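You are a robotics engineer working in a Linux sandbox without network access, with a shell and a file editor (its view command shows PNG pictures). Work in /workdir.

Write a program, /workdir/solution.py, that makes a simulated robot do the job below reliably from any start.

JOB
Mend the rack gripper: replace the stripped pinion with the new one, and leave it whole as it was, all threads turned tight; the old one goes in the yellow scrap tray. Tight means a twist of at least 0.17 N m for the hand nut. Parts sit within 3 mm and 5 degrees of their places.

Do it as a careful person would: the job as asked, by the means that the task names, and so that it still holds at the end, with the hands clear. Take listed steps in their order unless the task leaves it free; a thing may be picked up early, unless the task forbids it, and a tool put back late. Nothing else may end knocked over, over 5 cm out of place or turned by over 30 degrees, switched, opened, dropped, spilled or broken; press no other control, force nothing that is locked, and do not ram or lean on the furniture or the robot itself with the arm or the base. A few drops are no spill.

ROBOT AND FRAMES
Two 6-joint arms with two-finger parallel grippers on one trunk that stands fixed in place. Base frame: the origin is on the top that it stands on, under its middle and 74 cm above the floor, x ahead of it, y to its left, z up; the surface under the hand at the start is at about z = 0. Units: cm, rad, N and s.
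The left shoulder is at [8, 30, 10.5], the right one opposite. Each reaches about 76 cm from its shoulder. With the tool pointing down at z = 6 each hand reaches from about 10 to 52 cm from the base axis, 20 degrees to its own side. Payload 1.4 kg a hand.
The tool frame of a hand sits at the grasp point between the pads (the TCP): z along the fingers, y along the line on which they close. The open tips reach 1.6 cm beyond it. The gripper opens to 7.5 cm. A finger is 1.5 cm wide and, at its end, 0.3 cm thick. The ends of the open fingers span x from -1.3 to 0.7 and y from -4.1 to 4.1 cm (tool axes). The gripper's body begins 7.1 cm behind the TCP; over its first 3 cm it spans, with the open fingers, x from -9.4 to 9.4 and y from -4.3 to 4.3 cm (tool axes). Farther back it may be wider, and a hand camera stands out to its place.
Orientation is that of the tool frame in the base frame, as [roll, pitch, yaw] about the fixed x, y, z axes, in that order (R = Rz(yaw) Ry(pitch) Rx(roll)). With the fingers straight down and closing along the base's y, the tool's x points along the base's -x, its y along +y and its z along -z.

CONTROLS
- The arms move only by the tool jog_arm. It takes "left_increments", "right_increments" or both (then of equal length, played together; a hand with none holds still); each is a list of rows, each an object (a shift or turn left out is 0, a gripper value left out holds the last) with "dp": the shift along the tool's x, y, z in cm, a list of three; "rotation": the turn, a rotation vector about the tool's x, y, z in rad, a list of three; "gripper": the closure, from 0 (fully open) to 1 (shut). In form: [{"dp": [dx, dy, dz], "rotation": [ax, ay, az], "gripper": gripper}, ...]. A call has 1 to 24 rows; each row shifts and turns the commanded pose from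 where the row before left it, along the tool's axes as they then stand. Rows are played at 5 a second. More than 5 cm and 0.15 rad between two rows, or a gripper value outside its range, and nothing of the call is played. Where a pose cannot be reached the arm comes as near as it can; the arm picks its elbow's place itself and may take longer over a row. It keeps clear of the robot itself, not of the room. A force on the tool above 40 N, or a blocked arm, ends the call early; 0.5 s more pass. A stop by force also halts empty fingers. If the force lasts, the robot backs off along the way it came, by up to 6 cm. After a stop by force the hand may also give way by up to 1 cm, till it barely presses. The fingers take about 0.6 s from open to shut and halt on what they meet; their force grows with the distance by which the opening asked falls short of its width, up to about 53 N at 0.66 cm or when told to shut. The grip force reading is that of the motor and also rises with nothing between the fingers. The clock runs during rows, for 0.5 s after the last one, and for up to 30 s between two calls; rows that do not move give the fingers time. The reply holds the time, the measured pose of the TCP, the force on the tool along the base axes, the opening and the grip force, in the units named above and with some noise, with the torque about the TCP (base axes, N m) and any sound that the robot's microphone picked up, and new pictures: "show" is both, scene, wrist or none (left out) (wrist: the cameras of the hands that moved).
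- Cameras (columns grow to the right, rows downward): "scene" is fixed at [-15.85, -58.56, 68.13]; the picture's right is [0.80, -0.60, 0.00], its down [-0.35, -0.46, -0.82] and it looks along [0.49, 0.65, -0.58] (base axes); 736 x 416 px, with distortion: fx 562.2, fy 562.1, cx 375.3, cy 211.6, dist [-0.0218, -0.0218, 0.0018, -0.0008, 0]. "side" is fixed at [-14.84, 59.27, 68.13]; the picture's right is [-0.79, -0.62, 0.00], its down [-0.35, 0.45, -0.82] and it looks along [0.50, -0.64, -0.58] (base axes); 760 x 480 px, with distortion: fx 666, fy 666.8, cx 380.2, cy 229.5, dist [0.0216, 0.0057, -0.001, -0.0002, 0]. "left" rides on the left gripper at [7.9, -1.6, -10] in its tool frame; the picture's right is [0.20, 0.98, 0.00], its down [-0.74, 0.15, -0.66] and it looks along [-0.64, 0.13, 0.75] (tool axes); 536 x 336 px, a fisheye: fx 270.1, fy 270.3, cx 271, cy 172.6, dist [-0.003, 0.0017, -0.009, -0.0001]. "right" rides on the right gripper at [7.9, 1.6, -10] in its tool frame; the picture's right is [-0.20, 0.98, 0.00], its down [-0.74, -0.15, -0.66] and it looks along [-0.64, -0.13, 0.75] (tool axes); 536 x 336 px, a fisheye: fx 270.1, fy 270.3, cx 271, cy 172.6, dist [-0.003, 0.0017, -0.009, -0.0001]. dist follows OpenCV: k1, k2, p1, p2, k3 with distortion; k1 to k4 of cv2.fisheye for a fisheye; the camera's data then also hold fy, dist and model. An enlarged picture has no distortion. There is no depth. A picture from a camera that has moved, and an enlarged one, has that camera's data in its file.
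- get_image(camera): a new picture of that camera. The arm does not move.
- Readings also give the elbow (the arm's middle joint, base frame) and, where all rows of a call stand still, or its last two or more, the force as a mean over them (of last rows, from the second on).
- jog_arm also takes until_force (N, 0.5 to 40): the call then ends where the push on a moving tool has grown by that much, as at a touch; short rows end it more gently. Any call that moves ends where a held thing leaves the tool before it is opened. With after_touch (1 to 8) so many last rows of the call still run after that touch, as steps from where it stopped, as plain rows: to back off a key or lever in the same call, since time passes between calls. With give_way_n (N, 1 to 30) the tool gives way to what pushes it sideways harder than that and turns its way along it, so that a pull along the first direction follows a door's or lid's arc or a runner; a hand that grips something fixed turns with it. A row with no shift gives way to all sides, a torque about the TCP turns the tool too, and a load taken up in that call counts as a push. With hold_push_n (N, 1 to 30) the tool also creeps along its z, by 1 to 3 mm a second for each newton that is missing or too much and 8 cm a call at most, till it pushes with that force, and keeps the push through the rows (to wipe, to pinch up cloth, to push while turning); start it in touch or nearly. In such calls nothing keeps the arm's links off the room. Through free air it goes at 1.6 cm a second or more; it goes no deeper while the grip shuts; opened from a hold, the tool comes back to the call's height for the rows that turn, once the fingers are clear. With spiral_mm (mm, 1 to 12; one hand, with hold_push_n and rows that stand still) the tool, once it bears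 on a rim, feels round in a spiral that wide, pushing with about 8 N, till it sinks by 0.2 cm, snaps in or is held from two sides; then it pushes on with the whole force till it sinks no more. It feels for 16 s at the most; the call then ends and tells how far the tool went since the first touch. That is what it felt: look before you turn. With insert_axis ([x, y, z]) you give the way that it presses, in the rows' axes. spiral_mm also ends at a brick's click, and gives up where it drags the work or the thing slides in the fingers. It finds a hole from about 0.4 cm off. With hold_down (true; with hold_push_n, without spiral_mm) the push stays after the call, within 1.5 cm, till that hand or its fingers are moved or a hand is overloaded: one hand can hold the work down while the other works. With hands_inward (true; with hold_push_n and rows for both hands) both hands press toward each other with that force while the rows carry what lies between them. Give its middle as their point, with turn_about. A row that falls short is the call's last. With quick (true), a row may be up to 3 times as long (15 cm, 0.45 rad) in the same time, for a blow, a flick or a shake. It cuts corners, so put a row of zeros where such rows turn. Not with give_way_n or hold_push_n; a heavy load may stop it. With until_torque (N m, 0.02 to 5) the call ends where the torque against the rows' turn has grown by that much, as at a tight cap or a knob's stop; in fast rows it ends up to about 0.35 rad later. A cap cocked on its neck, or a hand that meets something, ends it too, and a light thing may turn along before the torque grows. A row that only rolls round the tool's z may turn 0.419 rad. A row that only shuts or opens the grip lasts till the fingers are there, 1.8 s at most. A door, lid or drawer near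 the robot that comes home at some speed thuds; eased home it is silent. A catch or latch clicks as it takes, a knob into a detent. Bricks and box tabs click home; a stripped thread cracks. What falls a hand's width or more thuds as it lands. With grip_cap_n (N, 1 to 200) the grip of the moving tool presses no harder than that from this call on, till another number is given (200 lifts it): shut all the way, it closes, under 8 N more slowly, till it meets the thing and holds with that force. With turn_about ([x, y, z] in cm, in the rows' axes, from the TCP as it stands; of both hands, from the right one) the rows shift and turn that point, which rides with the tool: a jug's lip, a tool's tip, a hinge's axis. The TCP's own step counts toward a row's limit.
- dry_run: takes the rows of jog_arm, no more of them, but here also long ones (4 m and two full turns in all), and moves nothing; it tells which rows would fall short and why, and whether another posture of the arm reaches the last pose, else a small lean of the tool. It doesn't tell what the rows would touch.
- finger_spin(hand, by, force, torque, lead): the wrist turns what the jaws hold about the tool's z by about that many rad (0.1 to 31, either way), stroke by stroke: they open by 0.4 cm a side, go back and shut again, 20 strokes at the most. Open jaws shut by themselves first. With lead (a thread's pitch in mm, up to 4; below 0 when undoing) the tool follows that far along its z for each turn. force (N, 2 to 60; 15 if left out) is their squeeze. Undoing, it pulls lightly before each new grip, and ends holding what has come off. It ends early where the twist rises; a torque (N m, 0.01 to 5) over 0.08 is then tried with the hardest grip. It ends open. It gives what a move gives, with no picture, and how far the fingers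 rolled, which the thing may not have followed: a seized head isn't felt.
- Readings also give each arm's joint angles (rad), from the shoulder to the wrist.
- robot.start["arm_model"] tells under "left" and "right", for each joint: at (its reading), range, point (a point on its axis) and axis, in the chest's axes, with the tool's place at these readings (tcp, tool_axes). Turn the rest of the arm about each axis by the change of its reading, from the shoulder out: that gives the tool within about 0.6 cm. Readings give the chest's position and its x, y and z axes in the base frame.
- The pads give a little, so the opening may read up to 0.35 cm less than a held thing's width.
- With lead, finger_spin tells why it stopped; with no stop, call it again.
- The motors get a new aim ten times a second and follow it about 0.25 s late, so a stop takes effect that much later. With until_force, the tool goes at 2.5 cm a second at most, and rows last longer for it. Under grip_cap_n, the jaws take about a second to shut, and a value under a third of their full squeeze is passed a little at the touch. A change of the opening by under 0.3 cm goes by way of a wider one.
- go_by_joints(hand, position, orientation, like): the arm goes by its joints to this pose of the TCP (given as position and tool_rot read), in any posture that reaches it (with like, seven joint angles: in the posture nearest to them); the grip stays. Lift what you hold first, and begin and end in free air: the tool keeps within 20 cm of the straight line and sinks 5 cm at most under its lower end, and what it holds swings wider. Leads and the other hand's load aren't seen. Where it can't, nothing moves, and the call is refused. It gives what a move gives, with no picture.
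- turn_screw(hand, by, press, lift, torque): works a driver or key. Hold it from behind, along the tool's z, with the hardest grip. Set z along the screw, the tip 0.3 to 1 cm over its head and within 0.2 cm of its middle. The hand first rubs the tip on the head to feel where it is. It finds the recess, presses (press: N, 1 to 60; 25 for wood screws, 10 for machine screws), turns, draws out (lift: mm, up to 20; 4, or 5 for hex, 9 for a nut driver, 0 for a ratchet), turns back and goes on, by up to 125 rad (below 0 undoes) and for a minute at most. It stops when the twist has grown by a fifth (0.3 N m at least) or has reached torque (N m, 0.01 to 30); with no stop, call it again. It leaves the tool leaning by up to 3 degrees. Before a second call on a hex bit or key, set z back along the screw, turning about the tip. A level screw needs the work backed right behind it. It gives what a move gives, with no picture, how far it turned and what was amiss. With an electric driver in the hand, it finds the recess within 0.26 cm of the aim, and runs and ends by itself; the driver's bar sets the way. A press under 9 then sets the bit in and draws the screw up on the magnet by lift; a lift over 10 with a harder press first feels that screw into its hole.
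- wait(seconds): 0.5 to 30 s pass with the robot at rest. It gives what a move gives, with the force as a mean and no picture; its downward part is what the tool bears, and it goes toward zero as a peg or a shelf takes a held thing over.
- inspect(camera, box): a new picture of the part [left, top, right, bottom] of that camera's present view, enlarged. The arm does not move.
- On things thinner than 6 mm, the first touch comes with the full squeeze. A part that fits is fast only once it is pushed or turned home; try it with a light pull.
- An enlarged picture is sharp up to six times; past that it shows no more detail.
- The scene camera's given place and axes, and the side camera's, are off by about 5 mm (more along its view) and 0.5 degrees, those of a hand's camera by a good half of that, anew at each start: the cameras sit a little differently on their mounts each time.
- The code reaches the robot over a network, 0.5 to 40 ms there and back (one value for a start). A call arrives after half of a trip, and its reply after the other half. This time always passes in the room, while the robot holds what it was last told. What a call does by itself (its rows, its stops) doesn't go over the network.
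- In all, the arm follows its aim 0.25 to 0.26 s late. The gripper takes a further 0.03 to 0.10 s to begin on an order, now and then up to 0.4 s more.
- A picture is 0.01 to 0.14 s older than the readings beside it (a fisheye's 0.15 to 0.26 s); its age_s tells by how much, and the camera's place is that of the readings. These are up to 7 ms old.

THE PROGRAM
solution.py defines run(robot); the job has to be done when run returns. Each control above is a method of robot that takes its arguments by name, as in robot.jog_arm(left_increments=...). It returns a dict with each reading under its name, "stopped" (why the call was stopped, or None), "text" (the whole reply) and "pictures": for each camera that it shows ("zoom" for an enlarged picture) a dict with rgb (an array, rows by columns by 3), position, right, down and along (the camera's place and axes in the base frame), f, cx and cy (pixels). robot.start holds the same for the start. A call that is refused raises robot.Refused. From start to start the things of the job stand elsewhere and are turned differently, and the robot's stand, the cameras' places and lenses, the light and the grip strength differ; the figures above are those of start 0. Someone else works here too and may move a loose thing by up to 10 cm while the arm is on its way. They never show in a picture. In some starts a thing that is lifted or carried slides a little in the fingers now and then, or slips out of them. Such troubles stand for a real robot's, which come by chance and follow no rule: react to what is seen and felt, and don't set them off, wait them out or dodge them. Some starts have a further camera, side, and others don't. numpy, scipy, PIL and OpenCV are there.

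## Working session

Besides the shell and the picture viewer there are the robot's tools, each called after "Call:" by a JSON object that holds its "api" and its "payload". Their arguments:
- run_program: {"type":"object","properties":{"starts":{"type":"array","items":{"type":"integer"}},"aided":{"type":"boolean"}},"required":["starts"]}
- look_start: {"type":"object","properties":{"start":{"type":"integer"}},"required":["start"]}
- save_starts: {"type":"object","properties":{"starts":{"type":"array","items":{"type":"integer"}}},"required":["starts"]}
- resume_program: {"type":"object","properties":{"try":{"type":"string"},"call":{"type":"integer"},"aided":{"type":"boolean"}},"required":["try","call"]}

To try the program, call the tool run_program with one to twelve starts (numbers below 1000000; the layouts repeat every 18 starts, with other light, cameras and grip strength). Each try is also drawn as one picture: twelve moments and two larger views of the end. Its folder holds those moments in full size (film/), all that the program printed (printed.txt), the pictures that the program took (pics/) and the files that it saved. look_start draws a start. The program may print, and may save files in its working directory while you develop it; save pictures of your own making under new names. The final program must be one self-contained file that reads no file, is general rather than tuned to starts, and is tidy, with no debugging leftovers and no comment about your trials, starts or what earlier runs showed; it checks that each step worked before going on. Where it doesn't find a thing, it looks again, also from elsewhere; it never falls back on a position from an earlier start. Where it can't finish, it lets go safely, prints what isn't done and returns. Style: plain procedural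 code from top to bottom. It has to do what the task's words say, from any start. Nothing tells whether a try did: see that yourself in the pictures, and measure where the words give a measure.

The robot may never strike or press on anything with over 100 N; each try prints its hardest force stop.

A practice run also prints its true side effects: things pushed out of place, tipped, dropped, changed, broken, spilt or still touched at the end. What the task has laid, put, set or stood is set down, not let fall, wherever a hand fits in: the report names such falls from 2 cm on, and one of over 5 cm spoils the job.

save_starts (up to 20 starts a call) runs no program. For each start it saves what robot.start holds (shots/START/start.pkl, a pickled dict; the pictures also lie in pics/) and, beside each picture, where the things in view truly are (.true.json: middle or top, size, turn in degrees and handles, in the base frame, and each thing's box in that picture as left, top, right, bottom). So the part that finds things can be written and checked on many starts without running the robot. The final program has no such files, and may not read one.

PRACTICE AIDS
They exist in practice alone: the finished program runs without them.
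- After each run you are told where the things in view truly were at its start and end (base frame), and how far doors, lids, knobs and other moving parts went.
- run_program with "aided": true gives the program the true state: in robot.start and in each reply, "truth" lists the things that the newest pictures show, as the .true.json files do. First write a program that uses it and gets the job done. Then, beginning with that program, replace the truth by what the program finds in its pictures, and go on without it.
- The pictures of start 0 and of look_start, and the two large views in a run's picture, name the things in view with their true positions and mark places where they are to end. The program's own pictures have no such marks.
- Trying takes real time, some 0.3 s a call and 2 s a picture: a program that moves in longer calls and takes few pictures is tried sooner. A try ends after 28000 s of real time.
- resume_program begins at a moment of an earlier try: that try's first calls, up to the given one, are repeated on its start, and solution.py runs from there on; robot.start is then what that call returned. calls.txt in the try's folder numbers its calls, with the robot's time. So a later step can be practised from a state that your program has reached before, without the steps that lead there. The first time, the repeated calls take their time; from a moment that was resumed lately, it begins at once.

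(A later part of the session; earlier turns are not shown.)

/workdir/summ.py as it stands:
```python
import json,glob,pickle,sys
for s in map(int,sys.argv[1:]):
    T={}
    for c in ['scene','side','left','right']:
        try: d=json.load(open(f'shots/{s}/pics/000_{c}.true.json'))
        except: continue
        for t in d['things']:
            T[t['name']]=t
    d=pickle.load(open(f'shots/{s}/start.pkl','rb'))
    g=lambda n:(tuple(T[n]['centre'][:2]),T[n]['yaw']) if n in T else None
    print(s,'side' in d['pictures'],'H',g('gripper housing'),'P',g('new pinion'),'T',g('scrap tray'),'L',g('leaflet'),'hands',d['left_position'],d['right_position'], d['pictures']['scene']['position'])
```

Call:
{"api": "run_program", "payload": {"starts": [1], "aided": true}}

```text
start 1: the program ran to its end; ended at 0 s after 6 calls; force stops 0; side effects: none; picture: runs/002_start1/film.png
truly, at the start (base frame, cm): finger rack middle [24.7, -3.2, 7.0], turned -90.0 degrees; finger rack middle [23.3, -6.8, 7.0], turned 90.0 degrees; new pinion middle [35.0, -2.5, 1.2], turned -37.0 degrees; gear cover middle [24.0, -5.0, 5.6], turned -90.0 degrees; hand nut middle [20.7, -5.0, 6.6], turned -90.0 degrees; hand nut middle [27.3, -5.0, 6.6], turned -90.0 degrees; stripped pinion middle [24.0, -5.0, 5.3], turned -90.0 degrees; yellow scrap tray top [30.2, -26.9, 0.4], turned -94.0 degrees; scrap tray middle [30.2, -26.9, 1.5], turned -94.0 degrees; steel parts dish middle [58.0, 45.0, 2.1], turned -90.0 degrees; leaflet middle [53.7, -4.2, 13.3], turned -88.0 degrees; gripper housing middle [24.0, -5.0, 3.6], turned -90.0 degrees; parts bin middle [57.0, -57.0, 6.3], turned -94.0 degrees
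truly, at the end (base frame, cm): finger rack middle [24.7, -3.2, 7.0], turned -90.0 degrees; finger rack middle [23.3, -6.8, 7.0], turned 90.0 degrees; new pinion middle [35.0, -2.5, 1.2], turned -37.0 degrees; gear cover middle [24.0, -5.0, 5.6], turned -90.0 degrees; hand nut middle [20.7, -5.0, 6.6], turned -90.0 degrees; hand nut middle [27.3, -5.0, 6.6], turned -90.0 degrees; stripped pinion middle [24.0, -5.0, 5.3], turned -90.0 degrees; yellow scrap tray top [30.2, -26.9, 0.4], turned -94.0 degrees; scrap tray middle [30.2, -26.9, 1.5], turned -94.0 degrees; steel parts dish middle [58.0, 45.0, 2.1], turned -90.0 degrees; leaflet middle [53.7, -4.2, 13.3], turned -88.0 degrees; gripper housing middle [24.0, -5.0, 3.6], turned -90.0 degrees; parts bin middle [57.0, -57.0, 6.3], turned -94.0 degrees
], 'size': [3.1, 3.2, 2.4], 'yaw': -90.0, 'tilt': 0, 'foot_top_z': [4.1, 6.5]}, {'name': 'yellow scrap tray', 'top': [30.2, -26.9, 0.4], 'size': [11.2, 9.2], 'yaw': -94.0}, {'name': 'scrap tray', 'centre': [30.2, -26.9, 1.5], 'size': [12.0, 10.0, 3.0], 'yaw': -94.0, 'tilt': 0, 'foot_top_z': [0.0, 3.0]}, {'name': 'steel parts dish', 'centre': [58.0, 45.0, 2.1], 'size': [15.0, 14.6, 4.2], 'yaw': -90.0, 'tilt': 0, 'foot_top_z': [0.0, 4.2]}, {'name': 'leaflet', 'centre': [53.7, -4.2, 13.3], 'size': [42.0, 19.3, 26.5], 'yaw': -88.0, 'tilt': 0, 'foot_top_z': [0.0, 26.5]}, {'name': 'gripper housing', 'centre': [24.0, -5.0, 3.6], 'size': [17.0, 11.0, 7.2], 'yaw': -90.0, 'tilt': 0, 'foot_top_z': [0.0, 7.2]}, {'name': 'parts bin', 'centre': [57.0, -57.0, 6.3], 'size': [15.0, 23.5, 12.5], 'yaw': -94.0, 'tilt': 0, 'foot_top_z': [0.0, 12.5], 'handles': [[45.6, -56.2, 6.5]]}]
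a_leaflet {'position': array([-13.09,  35.84,  86.34]), 'right': array([-0.7674, -0.6412,  0.    ]), 'down': array([-0.4666,  0.5585, -0.6858]), 'along': array([ 0.4397, -0.5263, -0.7278]), 'f': 827.3, 'cx': 569.9, 'cy': 240.8, 'age_s': 0.06, 'rgb': (416, 736, 3)}
1.47 times; it has an f, cx and cy of its own
a_grip {'position': array([-13.09,  35.84,  86.34]), 'right': array([-0.7674, -0.6412,  0.    ]), 'down': array([-0.4666,  0.5585, -0.6858]), 'along': array([ 0.4397, -0.5263, -0.7278]), 'f': 1867.7, 'cx': 402.1, 'cy': -110.9, 'age_s': 0.043, 'rgb': (416, 736, 3)}
a_above {'position': array([-13.09,  35.84,  86.34]), 'right': array([-0.7674, -0.6412,  0.    ]), 'down': array([-0.4666,  0.5585, -0.6858]), 'along': array([ 0.4397, -0.5263, -0.7278]), 'f': 2595.6, 'cx': 600.4, 'cy': 284.9, 'age_s': 0.093, 'rgb': (416, 736, 3)}
a_34 {'position': array([-13.09,  35.84,  86.34]), 'right': array([-0.7674, -0.6412,  0.    ]), 'down': array([-0.4666,  0.5585, -0.6858]), 'along': array([ 0.4397, -0.5263, -0.7278]), 'f': 2328.0, 'cx': 763.3, 'cy': 464.1, 'age_s': 0.066, 'rgb': (416, 736, 3)}
a_5 {'position': array([-13.09,  35.84,  86.34]), 'right': array([-0.7674, -0.6412,  0.    ]), 'down': array([-0.4666,  0.5585, -0.6858]), 'along': array([ 0.4397, -0.5263, -0.7278]), 'f': 1943.5, 'cx': 836.5, 'cy': 40.6, 'age_s': 0.04, 'rgb': (416, 736, 3)}
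a_pin {'position': array([-13.09,  35.84,  86.34]), 'right': array([-0.7674, -0.6412,  0.    ]), 'down': array([-0.4666,  0.5585, -0.6858]), 'along': array([ 0.4397, -0.5263, -0.7278]), 'f': 5846.9, 'cx': 1020.8, 'cy': -555.4, 'age_s': 0.1, 'rgb': (416, 736, 3)}
```

```bash
cd /workdir; ls -R runs/002_start1; cat runs/002_start1/calls.txt; cd runs/002_start1; python3 -c "
import cv2,numpy as np,glob
f=lambda n: cv2.imread(glob.glob('**/'+n+'.png',recursive=True)[0])
cv2.imwrite('/workdir/v/a.png',np.vstack([np.hstack([f('a_leaflet'),f('a_grip')]),np.hstack([f('a_above'),f('a_34')]),np.hstack([f('a_5'),f('a_pin')])]))"
```

```text
runs/002_start1:
a_34.png
a_5.png
a_above.png
a_grip.png
a_leaflet.png
a_pin.png
calls.txt
film
film.png
pics
printed.txt
solution.py

runs/002_start1/film:
00_0s.png
01_0s.png
02_0s.png
03_0s.png
04_0s.png
05_0s.png
06_0s.png
07_0s.png
08_0s.png
09_0s.png
10_0s.png
11_0s.png

runs/002_start1/pics:
000_left.json
000_left.png
000_right.json
000_right.png
000_scene.json
000_scene.png
000_side.json
000_side.png
001_zoom.json
001_zoom.png
002_zoom.json
002_zoom.png
003_zoom.json
003_zoom.png
004_zoom.json
004_zoom.png
005_zoom.json
005_zoom.png
006_zoom.json
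006_zoom.png
1 0.1 s inspect
2 0.1 s inspect
3 0.1 s inspect
4 0.2 s inspect
5 0.2 s inspect
6 0.3 s inspect
```

View /workdir/v/a.png

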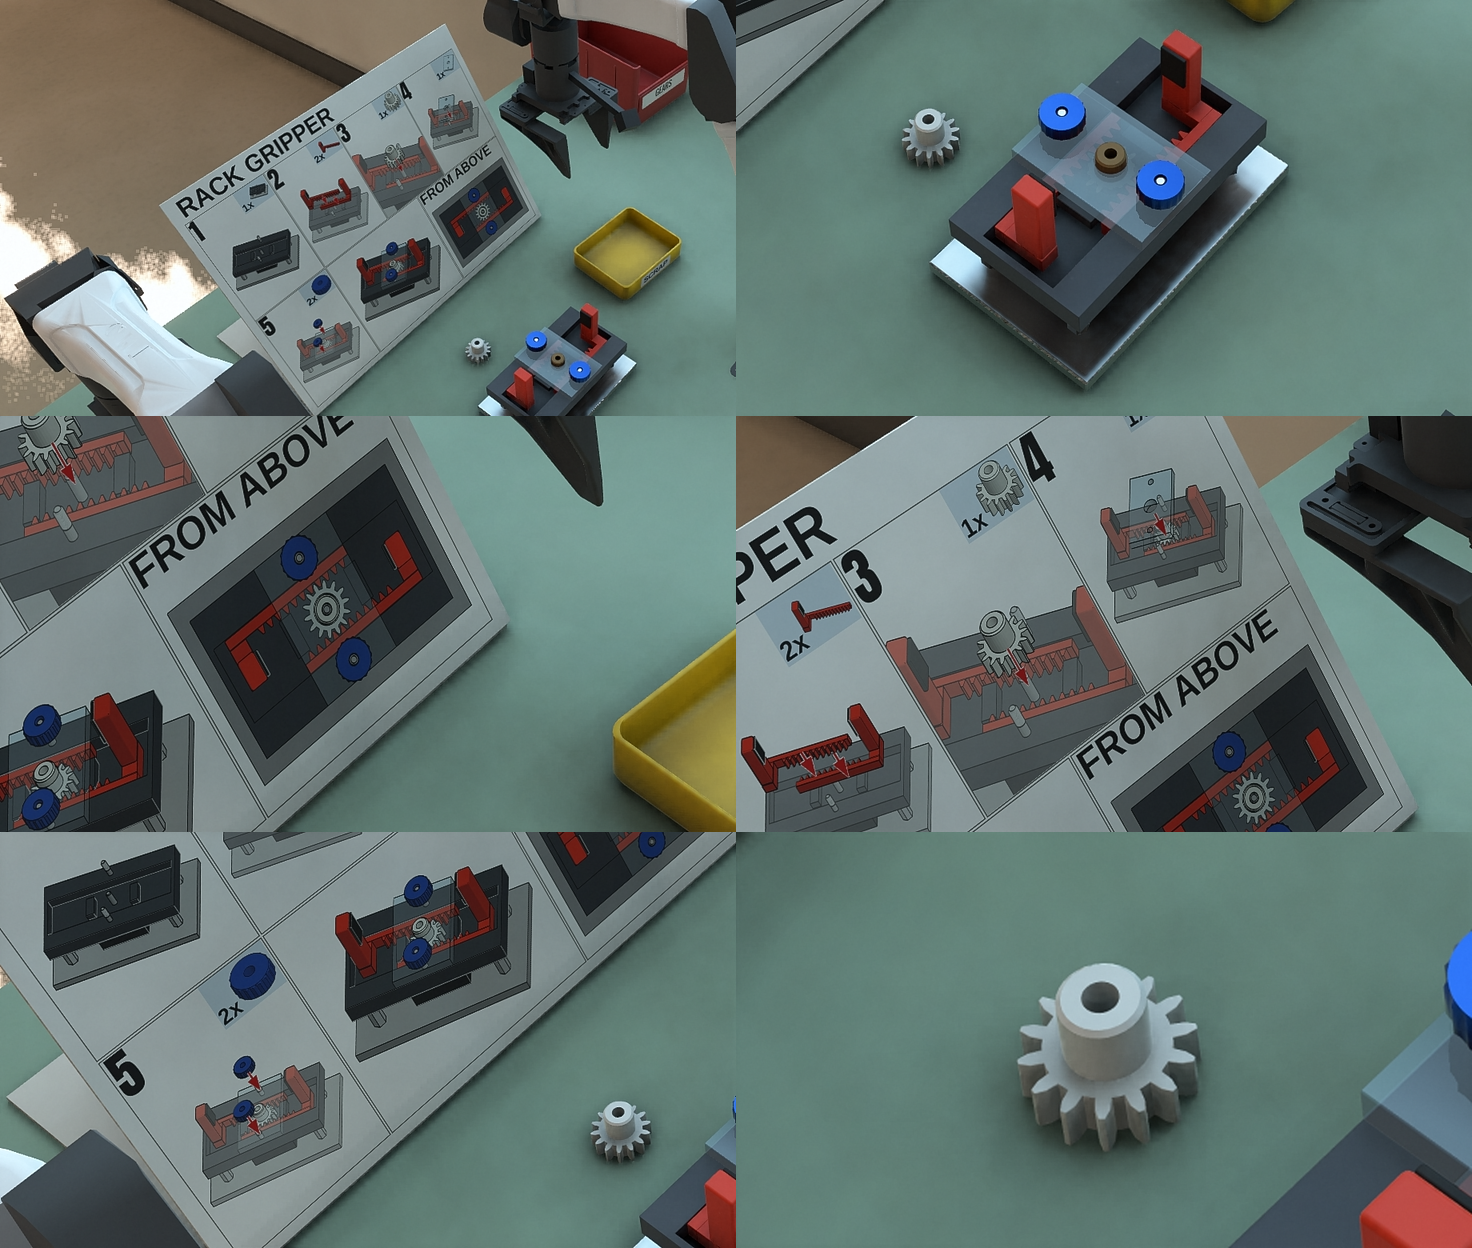

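```bash
cd /workdir; cat > solution.py <<'E'
import numpy as np, cv2, os, pickle
from scipy.spatial.transform import Rotation as Rot
np.set_printoptions(precision=3,suppress=True,linewidth=200)
def pose(r,h):
    return np.array(r[h+'_position']), Rot.from_euler('xyz',r[h+'_tool_rot']).as_matrix()
def down(yaw):
    return Rot.from_euler('z',yaw).as_matrix()@np.diag([-1.,1,-1])
def rows(p0,R0,p1,R1,g=None,step=2.0,n=None):
    rv=Rot.from_matrix(R0.T@R1).as_rotvec()
    n=n or int(max(1,np.ceil(np.linalg.norm(p1-p0)/step),np.ceil(np.linalg.norm(rv)/0.12)))
    out=[];R=R0
    for i in range(n):
        row={'dp':list(map(float,R.T@(p1-p0)/n)),'rotation':list(map(float,rv/n))}
        if g is not None: row['gripper']=g
        out.append(row);R=R@Rot.from_rotvec(rv/n).as_matrix()
    return out
def run(robot):
    print(os.getcwd(),os.listdir('.'),os.path.exists('/workdir/summ.py'))
    h='left'
    r=robot.start
    p,R=pose(r,h)
    C=[p,R]
    def go(p1,R1,**k):
        r=robot.jog_arm(left_increments=rows(C[0],C[1],np.array(p1,float),R1,**k),show='none')
        C[:]=[np.array(p1,float),R1]
        p,R=pose(r,h)
        print('cmd',C[0],'err',p-C[0],'rot',np.degrees(Rot.from_matrix(R@R1.T).as_rotvec()),'F',r[h+'_force'],r[h+'_moment'],r['clock'],r['stopped'])
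        return r
    r=robot.jog_arm(left_increments=[{}]*3); print(r['text']); print({k:v for k,v in r.items() if k not in('text','pictures')})
    go([30,22,14],down(0))
    r=go([29,5,14],down(0)); print(r['text'])
    for i in range(3): go([29,5,14],down(0))
    r=robot.get_image(camera='left')
    robot.inspect(camera='left',box=[150,0,400,160])
    for i in range(8): go([29+0.1*(i+1),5,14],down(0))
    for i in range(8): go([29.8-0.1*(i+1),5,14],down(0))
    for i in range(8): go([29,5+0.1*(i+1),14],down(0))
    for i in range(8): go([29,5.8-0.1*(i+1),14],down(0))
    for i in range(8): go([29,5,14+0.1*(i+1)],down(0))
    for i in range(8): go([29,5,14.8-0.1*(i+1)],down(0))
    go([33,5,14],down(0))
    r=robot.get_image(camera='left')
    robot.inspect(camera='left',box=[150,0,400,160])
    r=robot.get_image(camera='scene')
    r=robot.get_image(camera='side')
    go([31,5,14],down(-1.57))
    r=robot.get_image(camera='left')
    r=robot.get_image(camera='scene')
    r=robot.get_image(camera='side')
E
```

```text
(no output)
```

Call:
{"api": "run_program", "payload": {"starts": [4], "aided": true}}

```text
start 4: the program ran to its end; ended at 47 s after 65 calls; force stops 0; side effects: none; picture: runs/003_start4/film.png
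truly, at the start (base frame, cm): finger rack middle [29.7, 6.8, 7.0], turned -90.0 degrees; finger rack middle [28.3, 3.2, 7.0], turned 90.0 degrees; new pinion middle [33.2, 19.6, 1.2], turned -124.0 degrees; gear cover middle [29.0, 5.0, 5.6], turned -90.0 degrees; hand nut middle [25.7, 5.0, 6.6], turned -90.0 degrees; hand nut middle [32.3, 5.0, 6.6], turned -90.0 degrees; stripped pinion middle [29.0, 5.0, 5.3], turned -90.0 degrees; yellow scrap tray top [21.6, -21.1, 0.4], turned -100.0 degrees; scrap tray middle [21.6, -21.1, 1.5], turned -100.0 degrees; gripper housing middle [29.0, 5.0, 3.6], turned -90.0 degrees; parts bin middle [62.0, -47.0, 6.3], turned -94.0 degrees; leaflet middle [55.9, -0.2, 13.3], turned -96.0 degrees; steel parts dish middle [63.0, 55.0, 2.1], turned -90.0 degrees
truly, at the end (base frame, cm): finger rack middle [29.7, 6.8, 7.0], turned -90.0 degrees; finger rack middle [28.3, 3.2, 7.0], turned 90.0 degrees; new pinion middle [33.2, 19.6, 1.2], turned -124.0 degrees; gear cover middle [29.0, 5.0, 5.6], turned -90.0 degrees; hand nut middle [25.7, 5.0, 6.6], turned -90.0 degrees; hand nut middle [32.3, 5.0, 6.6], turned -90.0 degrees; stripped pinion middle [29.0, 5.0, 5.3], turned -90.0 degrees; yellow scrap tray top [21.6, -21.1, 0.4], turned -100.0 degrees; gripper housing middle [29.0, 5.0, 3.6], turned -90.0 degrees; scrap tray middle [21.6, -21.1, 1.5], turned -100.0 degrees; leaflet middle [55.9, -0.2, 13.3], turned -96.0 degrees; parts bin middle [62.0, -47.0, 6.3], turned -94.0 degrees
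.21 -0.03] rot [-0.091  0.688 -0.091] F [-1.4, 1.2, -1.8] [-0.03, 0.01, -0.01] 29.4 None
cmd [29.   5.1 14. ] err [-0.14  0.21  0.09] rot [-0.32   0.516 -0.09 ] F [-2.1, 1.3, -1.3] [-0.02, 0.03, -0.05] 30.1 None
cmd [29.  5. 14.] err [-0.13  0.3   0.08] rot [-0.435  0.401 -0.09 ] F [-1.1, 1.5, -0.5] [-0.02, 0.03, 0.01] 30.9 None
cmd [29.   5.  14.1] err [-0.09  0.23  0.05] rot [-0.492  0.287 -0.09 ] F [-1.9, 2.4, -0.8] [0.0, 0.0, -0.05] 31.6 None
cmd [29.   5.  14.2] err [-0.04  0.22  0.07] rot [-0.607  0.115 -0.091] F [-0.6, 1.6, -1.2] [-0.03, 0.05, -0.02] 32.3 None
cmd [29.   5.  14.3] err [-0.05  0.2   0.02] rot [-0.607  0.115 -0.091] F [-1.9, 1.5, -2.0] [-0.08, 0.01, -0.02] 33.1 None
cmd [29.   5.  14.4] err [-0.08  0.14  0.1 ] rot [-0.722  0.001 -0.091] F [-1.7, 2.2, -1.1] [-0.03, -0.01, -0.02] 33.8 None
cmd [29.   5.  14.5] err [-0.05  0.14  0.11] rot [-0.721  0.115 -0.091] F [-2.1, 2.2, -2.1] [-0.04, -0.05, 0.01] 34.5 None
cmd [29.   5.  14.6] err [-0.04  0.11  0.14] rot [-0.722  0.001 -0.091] F [-0.8, 2.1, -2.0] [-0.05, -0.01, -0.02] 35.2 None
cmd [29.   5.  14.7] err [-0.05  0.11  0.13] rot [-0.722  0.001 -0.091] F [-1.8, 2.5, 0.0] [-0.04, 0.01, -0.01] 36.0 None
cmd [29.   5.  14.8] err [-0.03  0.11  0.15] rot [-0.721  0.115 -0.091] F [-2.3, 2.0, -2.8] [-0.04, -0.02, -0.01] 36.7 None
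cmd [29.   5.  14.7] err [-0.01  0.09  0.24] rot [-0.722  0.001 -0.091] F [-0.7, 1.5, -1.3] [-0.01, 0.04, -0.03] 37.4 None
cmd [29.   5.  14.6] err [0.   0.08 0.33] rot [-0.779  0.001 -0.091] F [-0.6, 0.8, -0.1] [-0.04, 0.01, -0.02] 38.1 None
cmd [29.   5.  14.5] err [0.01 0.07 0.43] rot [-0.779 -0.114 -0.092] F [-0.9, 0.4, -0.2] [0.01, 0.03, -0.02] 38.9 None
cmd [29.   5.  14.4] err [0.01 0.07 0.53] rot [-0.779 -0.114 -0.092] F [1.1, 0.8, 0.3] [-0.01, 0.03, 0.0] 39.6 None
cmd [29.   5.  14.3] err [-0.03  0.07  0.45] rot [-0.664  0.001 -0.091] F [1.2, -0.4, 0.7] [0.0, 0.04, -0.02] 40.3 None
cmd [29.   5.  14.2] err [-0.06  0.1   0.4 ] rot [-0.607  0.115 -0.091] F [0.4, -0.4, 1.0] [-0.01, 0.06, 0.0] 41.0 None
cmd [29.   5.  14.1] err [-0.03  0.06  0.48] rot [-0.664  0.115 -0.091] F [0.6, 0.5, 0.8] [0.0, 0.02, -0.05] 41.8 None
cmd [29.  5. 14.] err [0.03 0.03 0.52] rot [-0.664  0.001 -0.091] F [1.0, -1.2, 1.1] [-0.02, 0.03, -0.01] 42.5 None
cmd [33.  5. 14.] err [-0.28 -0.18  0.21] rot [-0.664 -0.114 -0.035] F [-3.6, 1.7, -1.9] [-0.03, -0.03, 0.0] 43.4 None
cmd [31.  5. 14.] err [ 0.17  0.11 -0.25] rot [0.283 0.608 0.541] F [2.8, -3.3, 1.8] [0.05, 0.03, 0.05] 47.0 None
```

```bash
cd /workdir; cat runs/003*/printed.txt | cut -c1-260; ls runs/003*/pics
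```

```text
/workdir/runs/003_start4 ['.link', 'solution.py', 'printed.txt', 'pics'] True
clock: 1.2
left_position: [39.71, 29.49, 12.05]
left_tool_rot: [-3.135, -0.005, -3.141]
left_force: [-0.4, -0.6, -0.4]
left_mean force: [-0.16, 0.03, 0.22]
left_moment: [0.03, 0.01, 0.0]
left_opening: 7.5
left_grasp_force: 0.0
left_joint angles: [0.01, 0.433, 0.0, 1.314, 1.4, 1.564, 0.009]
left_elbow: [19.11, 29.89, 34.5]
right_position: [39.64, -29.52, 12.43]
right_tool_rot: [3.137, -0.019, -3.141]
right_force: [-0.1, 0.6, -0.6]
right_mean force: [-0.01, -0.06, -0.11]
right_moment: [0.02, -0.01, -0.04]
right_opening: 7.5
right_grasp_force: 0.0
right_joint angles: [0.01, 0.445, 0.0, 1.286, 1.431, 1.566, 0.009]
right_elbow: [19.41, -29.9, 34.31]
left joints allow a turn about the tool's z of: [2.094, -2.094]
chest position: [-0.0, 0.0, 10.48]
chest axes: [[1.0, 0.0, 0.0], [0.0, 1.0, 0.0], [0.0, 0.0, 1.0]]
{'stopped': None, 'clock': 1.2, 'left_position': [39.71, 29.49, 12.05], 'left_tool_rot': [-3.135, -0.005, -3.141], 'left_force': [-0.4, -0.6, -0.4], 'left_mean force': [-0.16, 0.03, 0.22], 'left_moment': [0.03, 0.01, 0.0], 'left_opening': 7.5, 'left_grasp_forc
cmd [30. 22. 14.] err [ 0.13  0.1  -0.12] rot [-0.378  0.286  0.035] F [2.2, 0.2, 1.6] [-0.01, 0.01, -0.03] 3.1 None
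cmd [29.  5. 14.] err [0.01 0.09 0.08] rot [-0.721  0.115 -0.023] F [-2.5, 3.3, -1.8] [-0.07, 0.02, -0.03] 5.4 None
clock: 5.4
left_position: [29.01, 5.09, 14.08]
left_tool_rot: [-3.129, -0.002, -3.142]
left_force: [-2.5, 3.3, -1.8]
left_moment: [-0.07, 0.02, -0.03]
left_opening: 7.5
left_grasp_force: 0.0
left_joint angles: [0.733, 0.382, 0.0, 1.306, 1.449, 1.56, 0.733]
left_elbow: [14.81, 22.11, 34.99]
right_position: [39.64, -29.53, 12.43]
right_tool_rot: [3.137, -0.019, -3.141]
right_force: [0.0, 0.0, -0.2]
right_moment: [0.01, 0.02, 0.01]
right_opening: 7.5
right_grasp_force: 0.0
right_joint angles: [0.009, 0.445, 0.0, 1.286, 1.431, 1.566, 0.009]
right_elbow: [19.41, -29.9, 34.31]
left joints allow a turn about the tool's z of: [2.967, -1.222]
chest position: [-0.0, 0.0, 10.48]
chest axes: [[1.0, 0.0, 0.0], [0.0, 1.0, 0.0], [0.0, 0.0, 1.0]]
cmd [29.  5. 14.] err [0.03 0.06 0.11] rot [-0.836 -0.     0.023] F [-2.1, 3.2, -1.8] [-0.04, -0.02, 0.0] 6.2 None
cmd [29.  5. 14.] err [0.03 0.05 0.11] rot [-0.836 -0.     0.023] F [-1.1, 2.4, -1.9] [-0.05, 0.0, -0.01] 6.9 None
cmd [29.  5. 14.] err [0.03 0.05 0.11] rot [-0.836 -0.     0.023] F [-0.8, 1.7, -1.7] [-0.04, 0.01, 0.03] 7.6 None
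cmd [29.1  5.  14. ] err [-0.05  0.04  0.16] rot [-0.836 -0.     0.023] F [-2.3, 2.8, -1.4] [-0.02, -0.01, -0.02] 8.4 None
cmd [29.2  5.  14. ] err [-0.12  0.03  0.2 ] rot [-0.836 -0.     0.023] F [-1.8, 2.1, -1.0] [-0.04, 0.04, 0.01] 9.1 None
cmd [29.3  5.  14. ] err [-0.09 -0.03  0.21] rot [-0.721  0.115 -0.033] F [-1.5, 1.5, -1.5] [-0.03, 0.0, -0.01] 9.8 None
cmd [29.4  5.  14. ] err [-0.14 -0.04  0.21] rot [-0.722 -0.001  0.091] F [-1.4, 2.0, -1.5] [0.0, 0.0, 0.0] 10.6 None
cmd [29.5  5.  14. ] err [-0.19 -0.06  0.22] rot [-0.722  0.114  0.092] F [-1.1, 1.7, -1.0] [-0.05, 0.02, -0.04] 11.3 None
cmd [29.6  5.  14. ] err [-0.25 -0.07  0.22] rot [-0.722  0.114  0.092] F [-2.0, 1.0, -1.4] [-0.07, 0.0, 0.01] 12.0 None
cmd [29.7  5.  14. ] err [-0.29 -0.07  0.21] rot [-0.664  0.113  0.207] F [-1.8, 1.4, -0.6] [-0.03, -0.01, 0.0] 12.7 None
cmd [29.8  5.  14. ] err [-0.31 -0.1   0.18] rot [-0.779 -0.001  0.206] F [-1.6, 0.8, -0.3] [-0.04, 0.01, 0.04] 13.5 None
cmd [29.7  5.  14. ] err [-0.23 -0.12  0.19] rot [-0.779 -0.001  0.091] F [-1.3, 0.1, -1.3] [0.02, -0.03, 0.0] 14.2 None
cmd [29.6  5.  14. ] err [-0.13 -0.11  0.19] rot [-0.779 -0.001  0.091] F [-1.2, 1.3, -0.6] [-0.04, -0.03, -0.01] 14.9 None
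cmd [29.5  5.  14. ] err [-0.06 -0.15  0.19] rot [-0.779 -0.001  0.091] F [0.0, 0.0, 0.6] [-0.01, 0.0, 0.0] 15.7 None
cmd [29.4  5.  14. ] err [-0.  -0.2  0.2] rot [-0.779  0.001 -0.091] F [1.3, 1.0, -0.2] [-0.03, 0.04, -0.05] 16.4 None
cmd [29.3  5.  14. ] err [ 0.1  -0.18  0.2 ] rot [-0.779  0.    -0.034] F [0.6, -0.7, 1.3] [-0.06, 0.0, 0.0] 17.1 None
cmd [29.2  5.  14. ] err [ 0.06 -0.11  0.03] rot [-0.492  0.344 -0.09 ] F [1.1, 0.2, 0.0] [-0.03, -0.01, -0.04] 17.8 None
cmd [29.1  5.  14. ] err [ 0.09 -0.05 -0.05] rot [-0.32   0.516 -0.09 ] F [1.5, -0.8, 1.3] [-0.04, 0.07, -0.05] 18.6 None
cmd [29.  5. 14.] err [ 0.09 -0.01 -0.16] rot [-0.091  0.688 -0.091] F [2.2, -1.5, 0.7] [-0.05, 0.02, 0.0] 19.3 None
cmd [29.   5.1 14. ] err [ 0.09 -0.1  -0.16] rot [-0.091  0.688 -0.091] F [1.1, -2.2, 0.7] [0.0, 0.02, -0.03] 20.0 None
cmd [29.   5.2 14. ] err [ 0.01 -0.1  -0.17] rot [-0.148  0.802 -0.09 ] F [2.1, -1.0, 0.4] [-0.01, 0.04, 0.0] 20.7 None
cmd [29.   5.3 14. ] err [ 0.05 -0.15 -0.17] rot [-0.149  0.802  0.035] F [1.7, -1.8, 1.2] [-0.03, 0.04, -0.06] 21.4 None
cmd [29.   5.4 14. ] err [-0.06 -0.19 -0.16] rot [-0.034  0.802  0.034] F [2.1, -1.8, 0.6] [-0.02, 0.02, -0.03] 22.2 None
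cmd [29.   5.5 14. ] err [-0.08 -0.15 -0.14] rot [0.023 0.802 0.091] F [1.3, -1.5, 1.2] [-0.01, 0.06, 0.01] 22.9 None
cmd [29.   5.6 14. ] err [-0.13 -0.14 -0.13] rot [0.023 0.802 0.091] F [1.8, -2.1, -0.2] [0.0, 0.06, 0.02] 23.6 None
cmd [29.   5.7 14. ] err [-0.14 -0.22 -0.14] rot [0.023 0.917 0.091] F [1.7, -1.3, 1.2] [-0.01, 0.03, 0.02] 24.4 None
cmd [29.   5.8 14. ] err [-0.17 -0.17 -0.13] rot [ 0.024  0.917 -0.024] F [1.2, -2.1, 1.1] [-0.02, 0.04, 0.0] 25.1 None
cmd [29.   5.7 14. ] err [-0.19 -0.08 -0.14] rot [ 0.024  0.917 -0.024] F [1.6, -1.1, 0.3] [0.0, 0.03, 0.04] 25.8 None
cmd [29.   5.6 14. ] err [-0.24 -0.05 -0.16] rot [-0.023  0.917 -0.091] F [1.5, -1.9, 0.7] [-0.04, -0.01, -0.01] 26.5 None
cmd [29.   5.5 14. ] err [-0.22  0.07 -0.16] rot [0.091 0.917 0.033] F [-1.0, 0.4, -0.3] [-0.02, 0.05, 0.02] 27.2 None
cmd [29.   5.4 14. ] err [-0.26  0.12 -0.16] rot [ 0.092  0.917 -0.092] F [-1.0, 0.4, -1.5] [0.02, 0.03, 0.01] 28.0 None
cmd [29.   5.3 14. ] err [-0.24  0.12 -0.04] rot [-0.09   0.688 -0.205] F [-0.6, 1.1, -0.8] [0.02, 0.03, -0.03] 28.7 None
cmd [29.   5.2 14. ] err [-0.25  0.21 -0.03] rot [-0.091  0.688 -0.091] F [-1.4, 1.2, -1.8] [-0.03, 0.01, -0.01] 29.4 None
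cmd [29.   5.1 14. ] err [-0.14  0.21  0.09] rot [-0.32   0.516 -0.09 ] F [-2.1, 1.3, -1.3] [-0.02, 0.03, -0.05] 30.1 None
cmd [29.  5. 14.] err [-0.13  0.3   0.08] rot [-0.435  0.401 -0.09 ] F [-1.1, 1.5, -0.5] [-0.02, 0.03, 0.01] 30.9 None
cmd [29.   5.  14.1] err [-0.09  0.23  0.05] rot [-0.492  0.287 -0.09 ] F [-1.9, 2.4, -0.8] [0.0, 0.0, -0.05] 31.6 None
cmd [29.   5.  14.2] err [-0.04  0.22  0.07] rot [-0.607  0.115 -0.091] F [-0.6, 1.6, -1.2] [-0.03, 0.05, -0.02] 32.3 None
cmd [29.   5.  14.3] err [-0.05  0.2   0.02] rot [-0.607  0.115 -0.091] F [-1.9, 1.5, -2.0] [-0.08, 0.01, -0.02] 33.1 None
cmd [29.   5.  14.4] err [-0.08  0.14  0.1 ] rot [-0.722  0.001 -0.091] F [-1.7, 2.2, -1.1] [-0.03, -0.01, -0.02] 33.8 None
cmd [29.   5.  14.5] err [-0.05  0.14  0.11] rot [-0.721  0.115 -0.091] F [-2.1, 2.2, -2.1] [-0.04, -0.05, 0.01] 34.5 None
cmd [29.   5.  14.6] err [-0.04  0.11  0.14] rot [-0.722  0.001 -0.091] F [-0.8, 2.1, -2.0] [-0.05, -0.01, -0.02] 35.2 None
cmd [29.   5.  14.7] err [-0.05  0.11  0.13] rot [-0.722  0.001 -0.091] F [-1.8, 2.5, 0.0] [-0.04, 0.01, -0.01] 36.0 None
cmd [29.   5.  14.8] err [-0.03  0.11  0.15] rot [-0.721  0.115 -0.091] F [-2.3, 2.0, -2.8] [-0.04, -0.02, -0.01] 36.7 None
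cmd [29.   5.  14.7] err [-0.01  0.09  0.24] rot [-0.722  0.001 -0.091] F [-0.7, 1.5, -1.3] [-0.01, 0.04, -0.03] 37.4 None
cmd [29.   5.  14.6] err [0.   0.08 0.33] rot [-0.779  0.001 -0.091] F [-0.6, 0.8, -0.1] [-0.04, 0.01, -0.02] 38.1 None
cmd [29.   5.  14.5] err [0.01 0.07 0.43] rot [-0.779 -0.114 -0.092] F [-0.9, 0.4, -0.2] [0.01, 0.03, -0.02] 38.9 None
cmd [29.   5.  14.4] err [0.01 0.07 0.53] rot [-0.779 -0.114 -0.092] F [1.1, 0.8, 0.3] [-0.01, 0.03, 0.0] 39.6 None
cmd [29.   5.  14.3] err [-0.03  0.07  0.45] rot [-0.664  0.001 -0.091] F [1.2, -0.4, 0.7] [0.0, 0.04, -0.02] 40.3 None
cmd [29.   5.  14.2] err [-0.06  0.1   0.4 ] rot [-0.607  0.115 -0.091] F [0.4, -0.4, 1.0] [-0.01, 0.06, 0.0] 41.0 None
cmd [29.   5.  14.1] err [-0.03  0.06  0.48] rot [-0.664  0.115 -0.091] F [0.6, 0.5, 0.8] [0.0, 0.02, -0.05] 41.8 None
cmd [29.  5. 14.] err [0.03 0.03 0.52] rot [-0.664  0.001 -0.091] F [1.0, -1.2, 1.1] [-0.02, 0.03, -0.01] 42.5 None
cmd [33.  5. 14.] err [-0.28 -0.18  0.21] rot [-0.664 -0.114 -0.035] F [-3.6, 1.7, -1.9] [-0.03, -0.03, 0.0] 43.4 None
cmd [31.  5. 14.] err [ 0.17  0.11 -0.25] rot [0.283 0.608 0.541] F [2.8, -3.3, 1.8] [0.05, 0.03, 0.05] 47.0 None
000_left.json
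000_left.png
000_right.json
000_right.png
000_scene.json
000_scene.png
000_side.json
000_side.png
008_left.json
008_left.png
009_zoom.json
009_zoom.png
066_left.json
066_left.png
067_zoom.json
067_zoom.png
068_scene.json
068_scene.png
069_side.json
069_side.png
071_left.json
071_left.png
072_scene.json
072_scene.png
073_side.json
073_side.png
```

```bash
cd /workdir; cat > mont.py <<'E'
import cv2,numpy as np,sys
def mont(files,out,cols=2,w=None):
    ims=[cv2.imread(f) if isinstance(f,str) else f for f in files]
    if w: ims=[cv2.resize(i,(w,int(i.shape[0]*w/i.shape[1])),interpolation=cv2.INTER_AREA if w<i.shape[1] else cv2.INTER_CUBIC) for i in ims]
    W=max(i.shape[1] for i in ims)
    rows=[]
    for k in range(0,len(ims),cols):
        g=ims[k:k+cols];H=max(i.shape[0] for i in g)
        r=np.zeros((H,W*cols,3),np.uint8)
        for j,i in enumerate(g):
            r[:i.shape[0],j*W:j*W+i.shape[1]]=i
            f=files[k+j]
            if isinstance(f,str): cv2.putText(r,f.split('/')[-1][:-4],(j*W+3,14),0,0.45,(0,255,255),1)
        rows.append(r)
    cv2.imwrite(out,np.vstack(rows))
if __name__=='__main__':
    mont(sys.argv[4:],sys.argv[1],int(sys.argv[2]),int(sys.argv[3]) or None)
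E
cd runs/003*/pics; python3 /workdir/mont.py /workdir/v/a.png 2 760 008_left.png 009_zoom.png 066_left.png 067_zoom.png 071_left.png 069_side.png 072_scene.png 073_side.png; cat 009_zoom.json 008_left.json
```

```text
{"position": [21.26, 3.56, 24.13], "right": [-0.2029, 0.9792, -0.012], "down": [0.7383, 0.161, 0.655], "along": [0.6433, 0.124, -0.7555], "f": 451.1, "cx": 257.4, "cy": 464.5, "age_s": 0.2}{"position": [21.26, 3.56, 24.13], "right": [-0.2029, 0.9792, -0.012], "down": [0.7383, 0.161, 0.655], "along": [0.6433, 0.124, -0.7555], "f": 270.1, "cx": 271.0, "cy": 172.6, "fy": 270.3, "dist": [-0.003, 0.0017, -0.009, -0.0001], "model": "fisheye", "age_s": 0.18}
```

View /workdir/v/a.png

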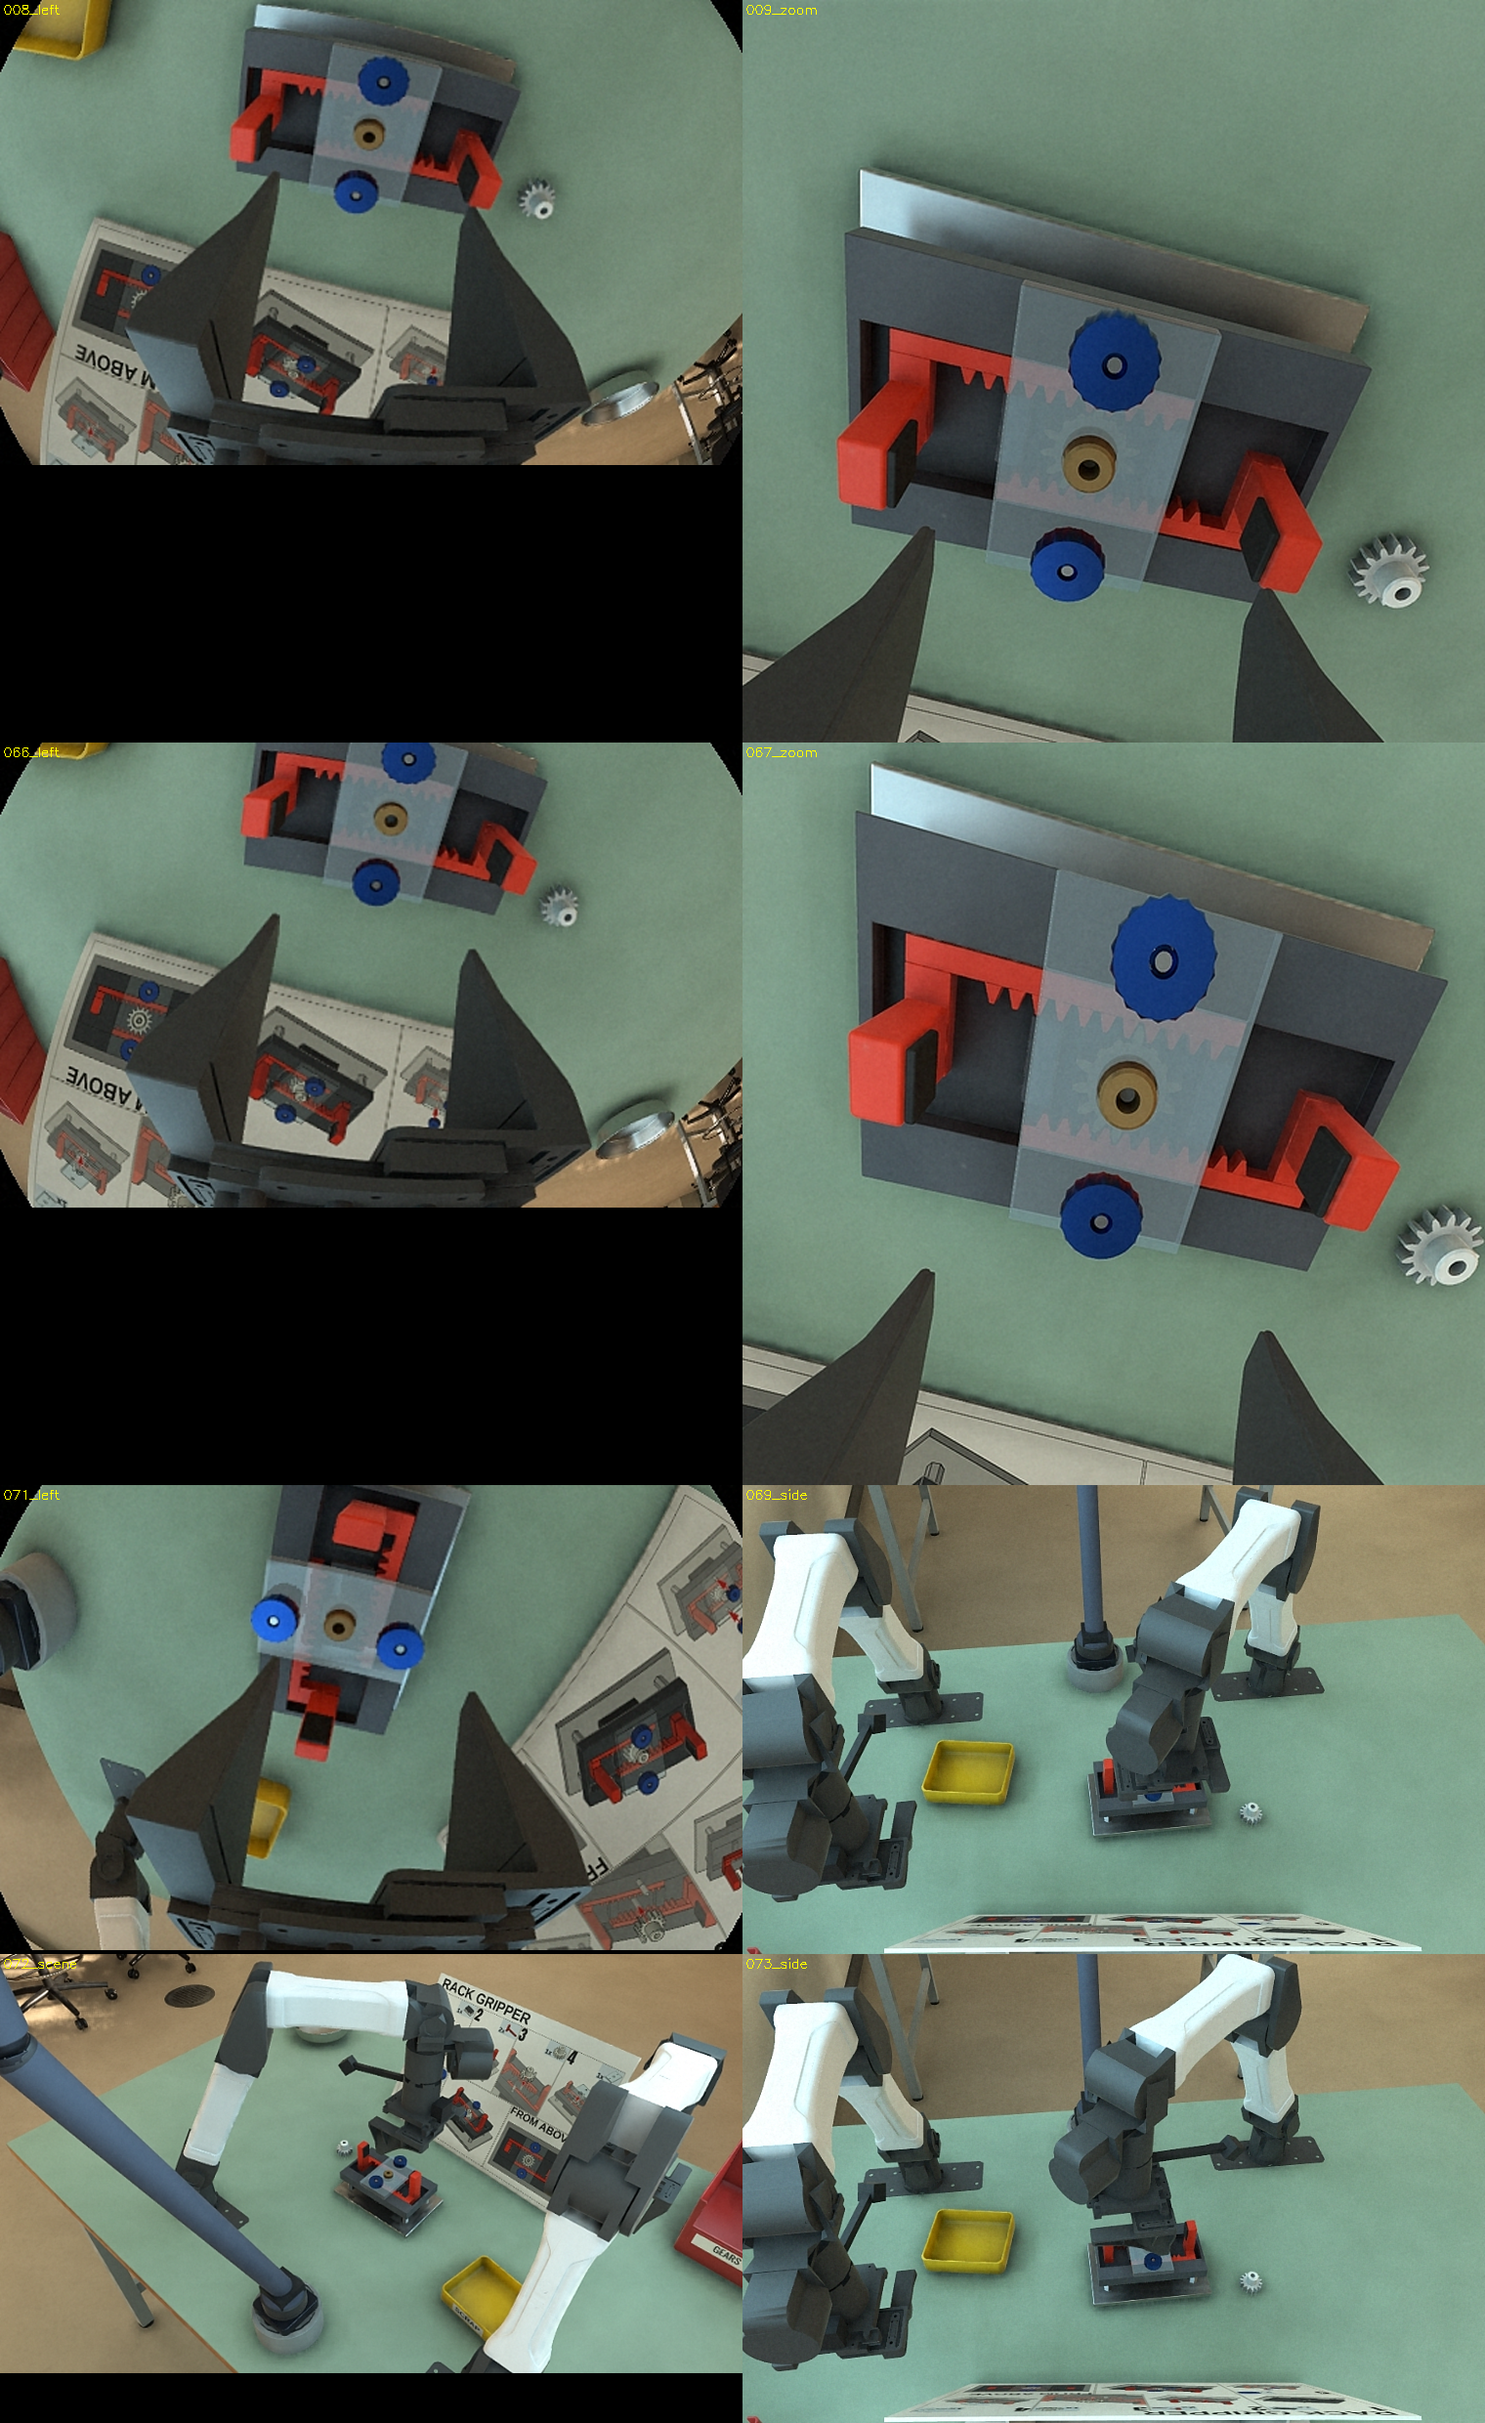

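```bash
mkdir -p /workdir/dev; cd /workdir; cat > dev/base.py <<'E'
import numpy as np, cv2, os, pickle
from scipy.spatial.transform import Rotation as Rot
np.set_printoptions(precision=3,suppress=True,linewidth=200)
def pose(r,h):
    return np.array(r[h+'_position']), Rot.from_euler('xyz',r[h+'_tool_rot']).as_matrix()
def down(yaw):
    return Rot.from_euler('z',yaw).as_matrix()@np.diag([-1.,1,-1])
def rows(p0,R0,p1,R1,g=None,step=2.0,n=None):
    rv=Rot.from_matrix(R0.T@R1).as_rotvec()
    n=n or int(max(1,np.ceil(np.linalg.norm(p1-p0)/step),np.ceil(np.linalg.norm(rv)/0.12)))
    out=[];R=R0
    for i in range(n):
        row={'dp':list(map(float,R.T@(p1-p0)/n)),'rotation':list(map(float,rv/n))}
        if g is not None: row['gripper']=g
        out.append(row);R=R@Rot.from_rotvec(rv/n).as_matrix()
    return out
def zoom_at(robot,cam,P,half):
    p=robot.start['pictures'][cam]
    d=np.array(P)-p['position'];z=d@p['along']
    u=p['cx']+p['f']*(d@p['right'])/z;v=p['cy']+p['f']*(d@p['down'])/z
    k=p['f']*half/z
    H,W=p['rgb'].shape[:2]
    return robot.inspect(camera=cam,box=[int(max(0,u-k)),int(max(0,v-k*H/W)),int(min(W,u+k)),int(min(H,v+k*H/W))])
E
cat > solution.py <<'E'
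import sys; sys.path.insert(0,'/workdir/dev')
from base import *
def run(robot):
    log=[]
    T={t['name']:t for t in robot.start['truth']}
    H=np.array(T['gripper housing']['centre']);H[2]=0
    for c in ('scene','side'):
        r=zoom_at(robot,c,H+[0,0,5],17); log.append(dict(kind=c,pic=r['pictures']['zoom']))
    for h in ('left','right'):
        C=list(pose(robot.start,h)); home=[C[0].copy(),C[1].copy()]
        def go(p1,R1,**k):
            rs=rows(C[0],C[1],np.array(p1,float),R1,**k)+[{}]
            while rs:
                r=robot.jog_arm(**{h+'_increments':rs[:24]}); rs=rs[24:]
            C[:]=[np.array(p1,float),R1]
            return r
        def look(r,box=[130,0,410,230]):
            z=robot.inspect(camera=h,box=box)
            log.append(dict(kind=h,pic=z['pictures']['zoom'],r=r,cmd=list(C)))
        s=1 if h=='left' else -1
        r=go([30,20*s,14],down(0))
        for c in ('scene','side'):
            zoom_at(robot,c,[30,20*s,18],15)
        for yaw in (0,-0.6,-1.2,-1.8,-2.3,0.6):
            d=np.array([np.cos(yaw*s),np.sin(yaw*s),0])
            for k,z in ((0,13.5),(-4,13.)):
                look(go(H+k*d+[0,0,z],down(yaw*s)))
        for rv in ([.15,0,0],[-.15,0,0],[0,.15,0],[0,-.15,0]):
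            look(go(H+[0,0,13.5],Rot.from_rotvec(rv).as_matrix()@down(0)))
        for dv in ([1,0,0],[-1,0,0],[0,1,0],[0,-1,0],[0,0,1],[0,0,-.7]):
            go(H+[-1,0,13.2]+np.array(dv)*1.5,down(0))
            look(go(H+[-1,0,13.2],down(0)))
        for dv in ([-8,0,0],[-8,8*s,0],[0,8*s,0],[-12,0,-3]):
            look(go(H+[0,0,13.5]+np.array(dv),down(0)),[100,0,440,230])
        go([30,20*s,14],down(0))
        for g in (0,.4,.7,1):
            r=go(C[0],C[1],g=g,n=4); z=robot.inspect(camera=h,box=[170,90,370,230]); log.append(dict(kind='fing'+h,pic=z['pictures']['zoom'],r=r))
        for c in ('scene','side'):
            zoom_at(robot,c,[30,20*s,18],15)
        go(*home,g=0)
    pickle.dump((log,robot.start),open('log.pkl','wb'))
E
```

```text
(no output)
```

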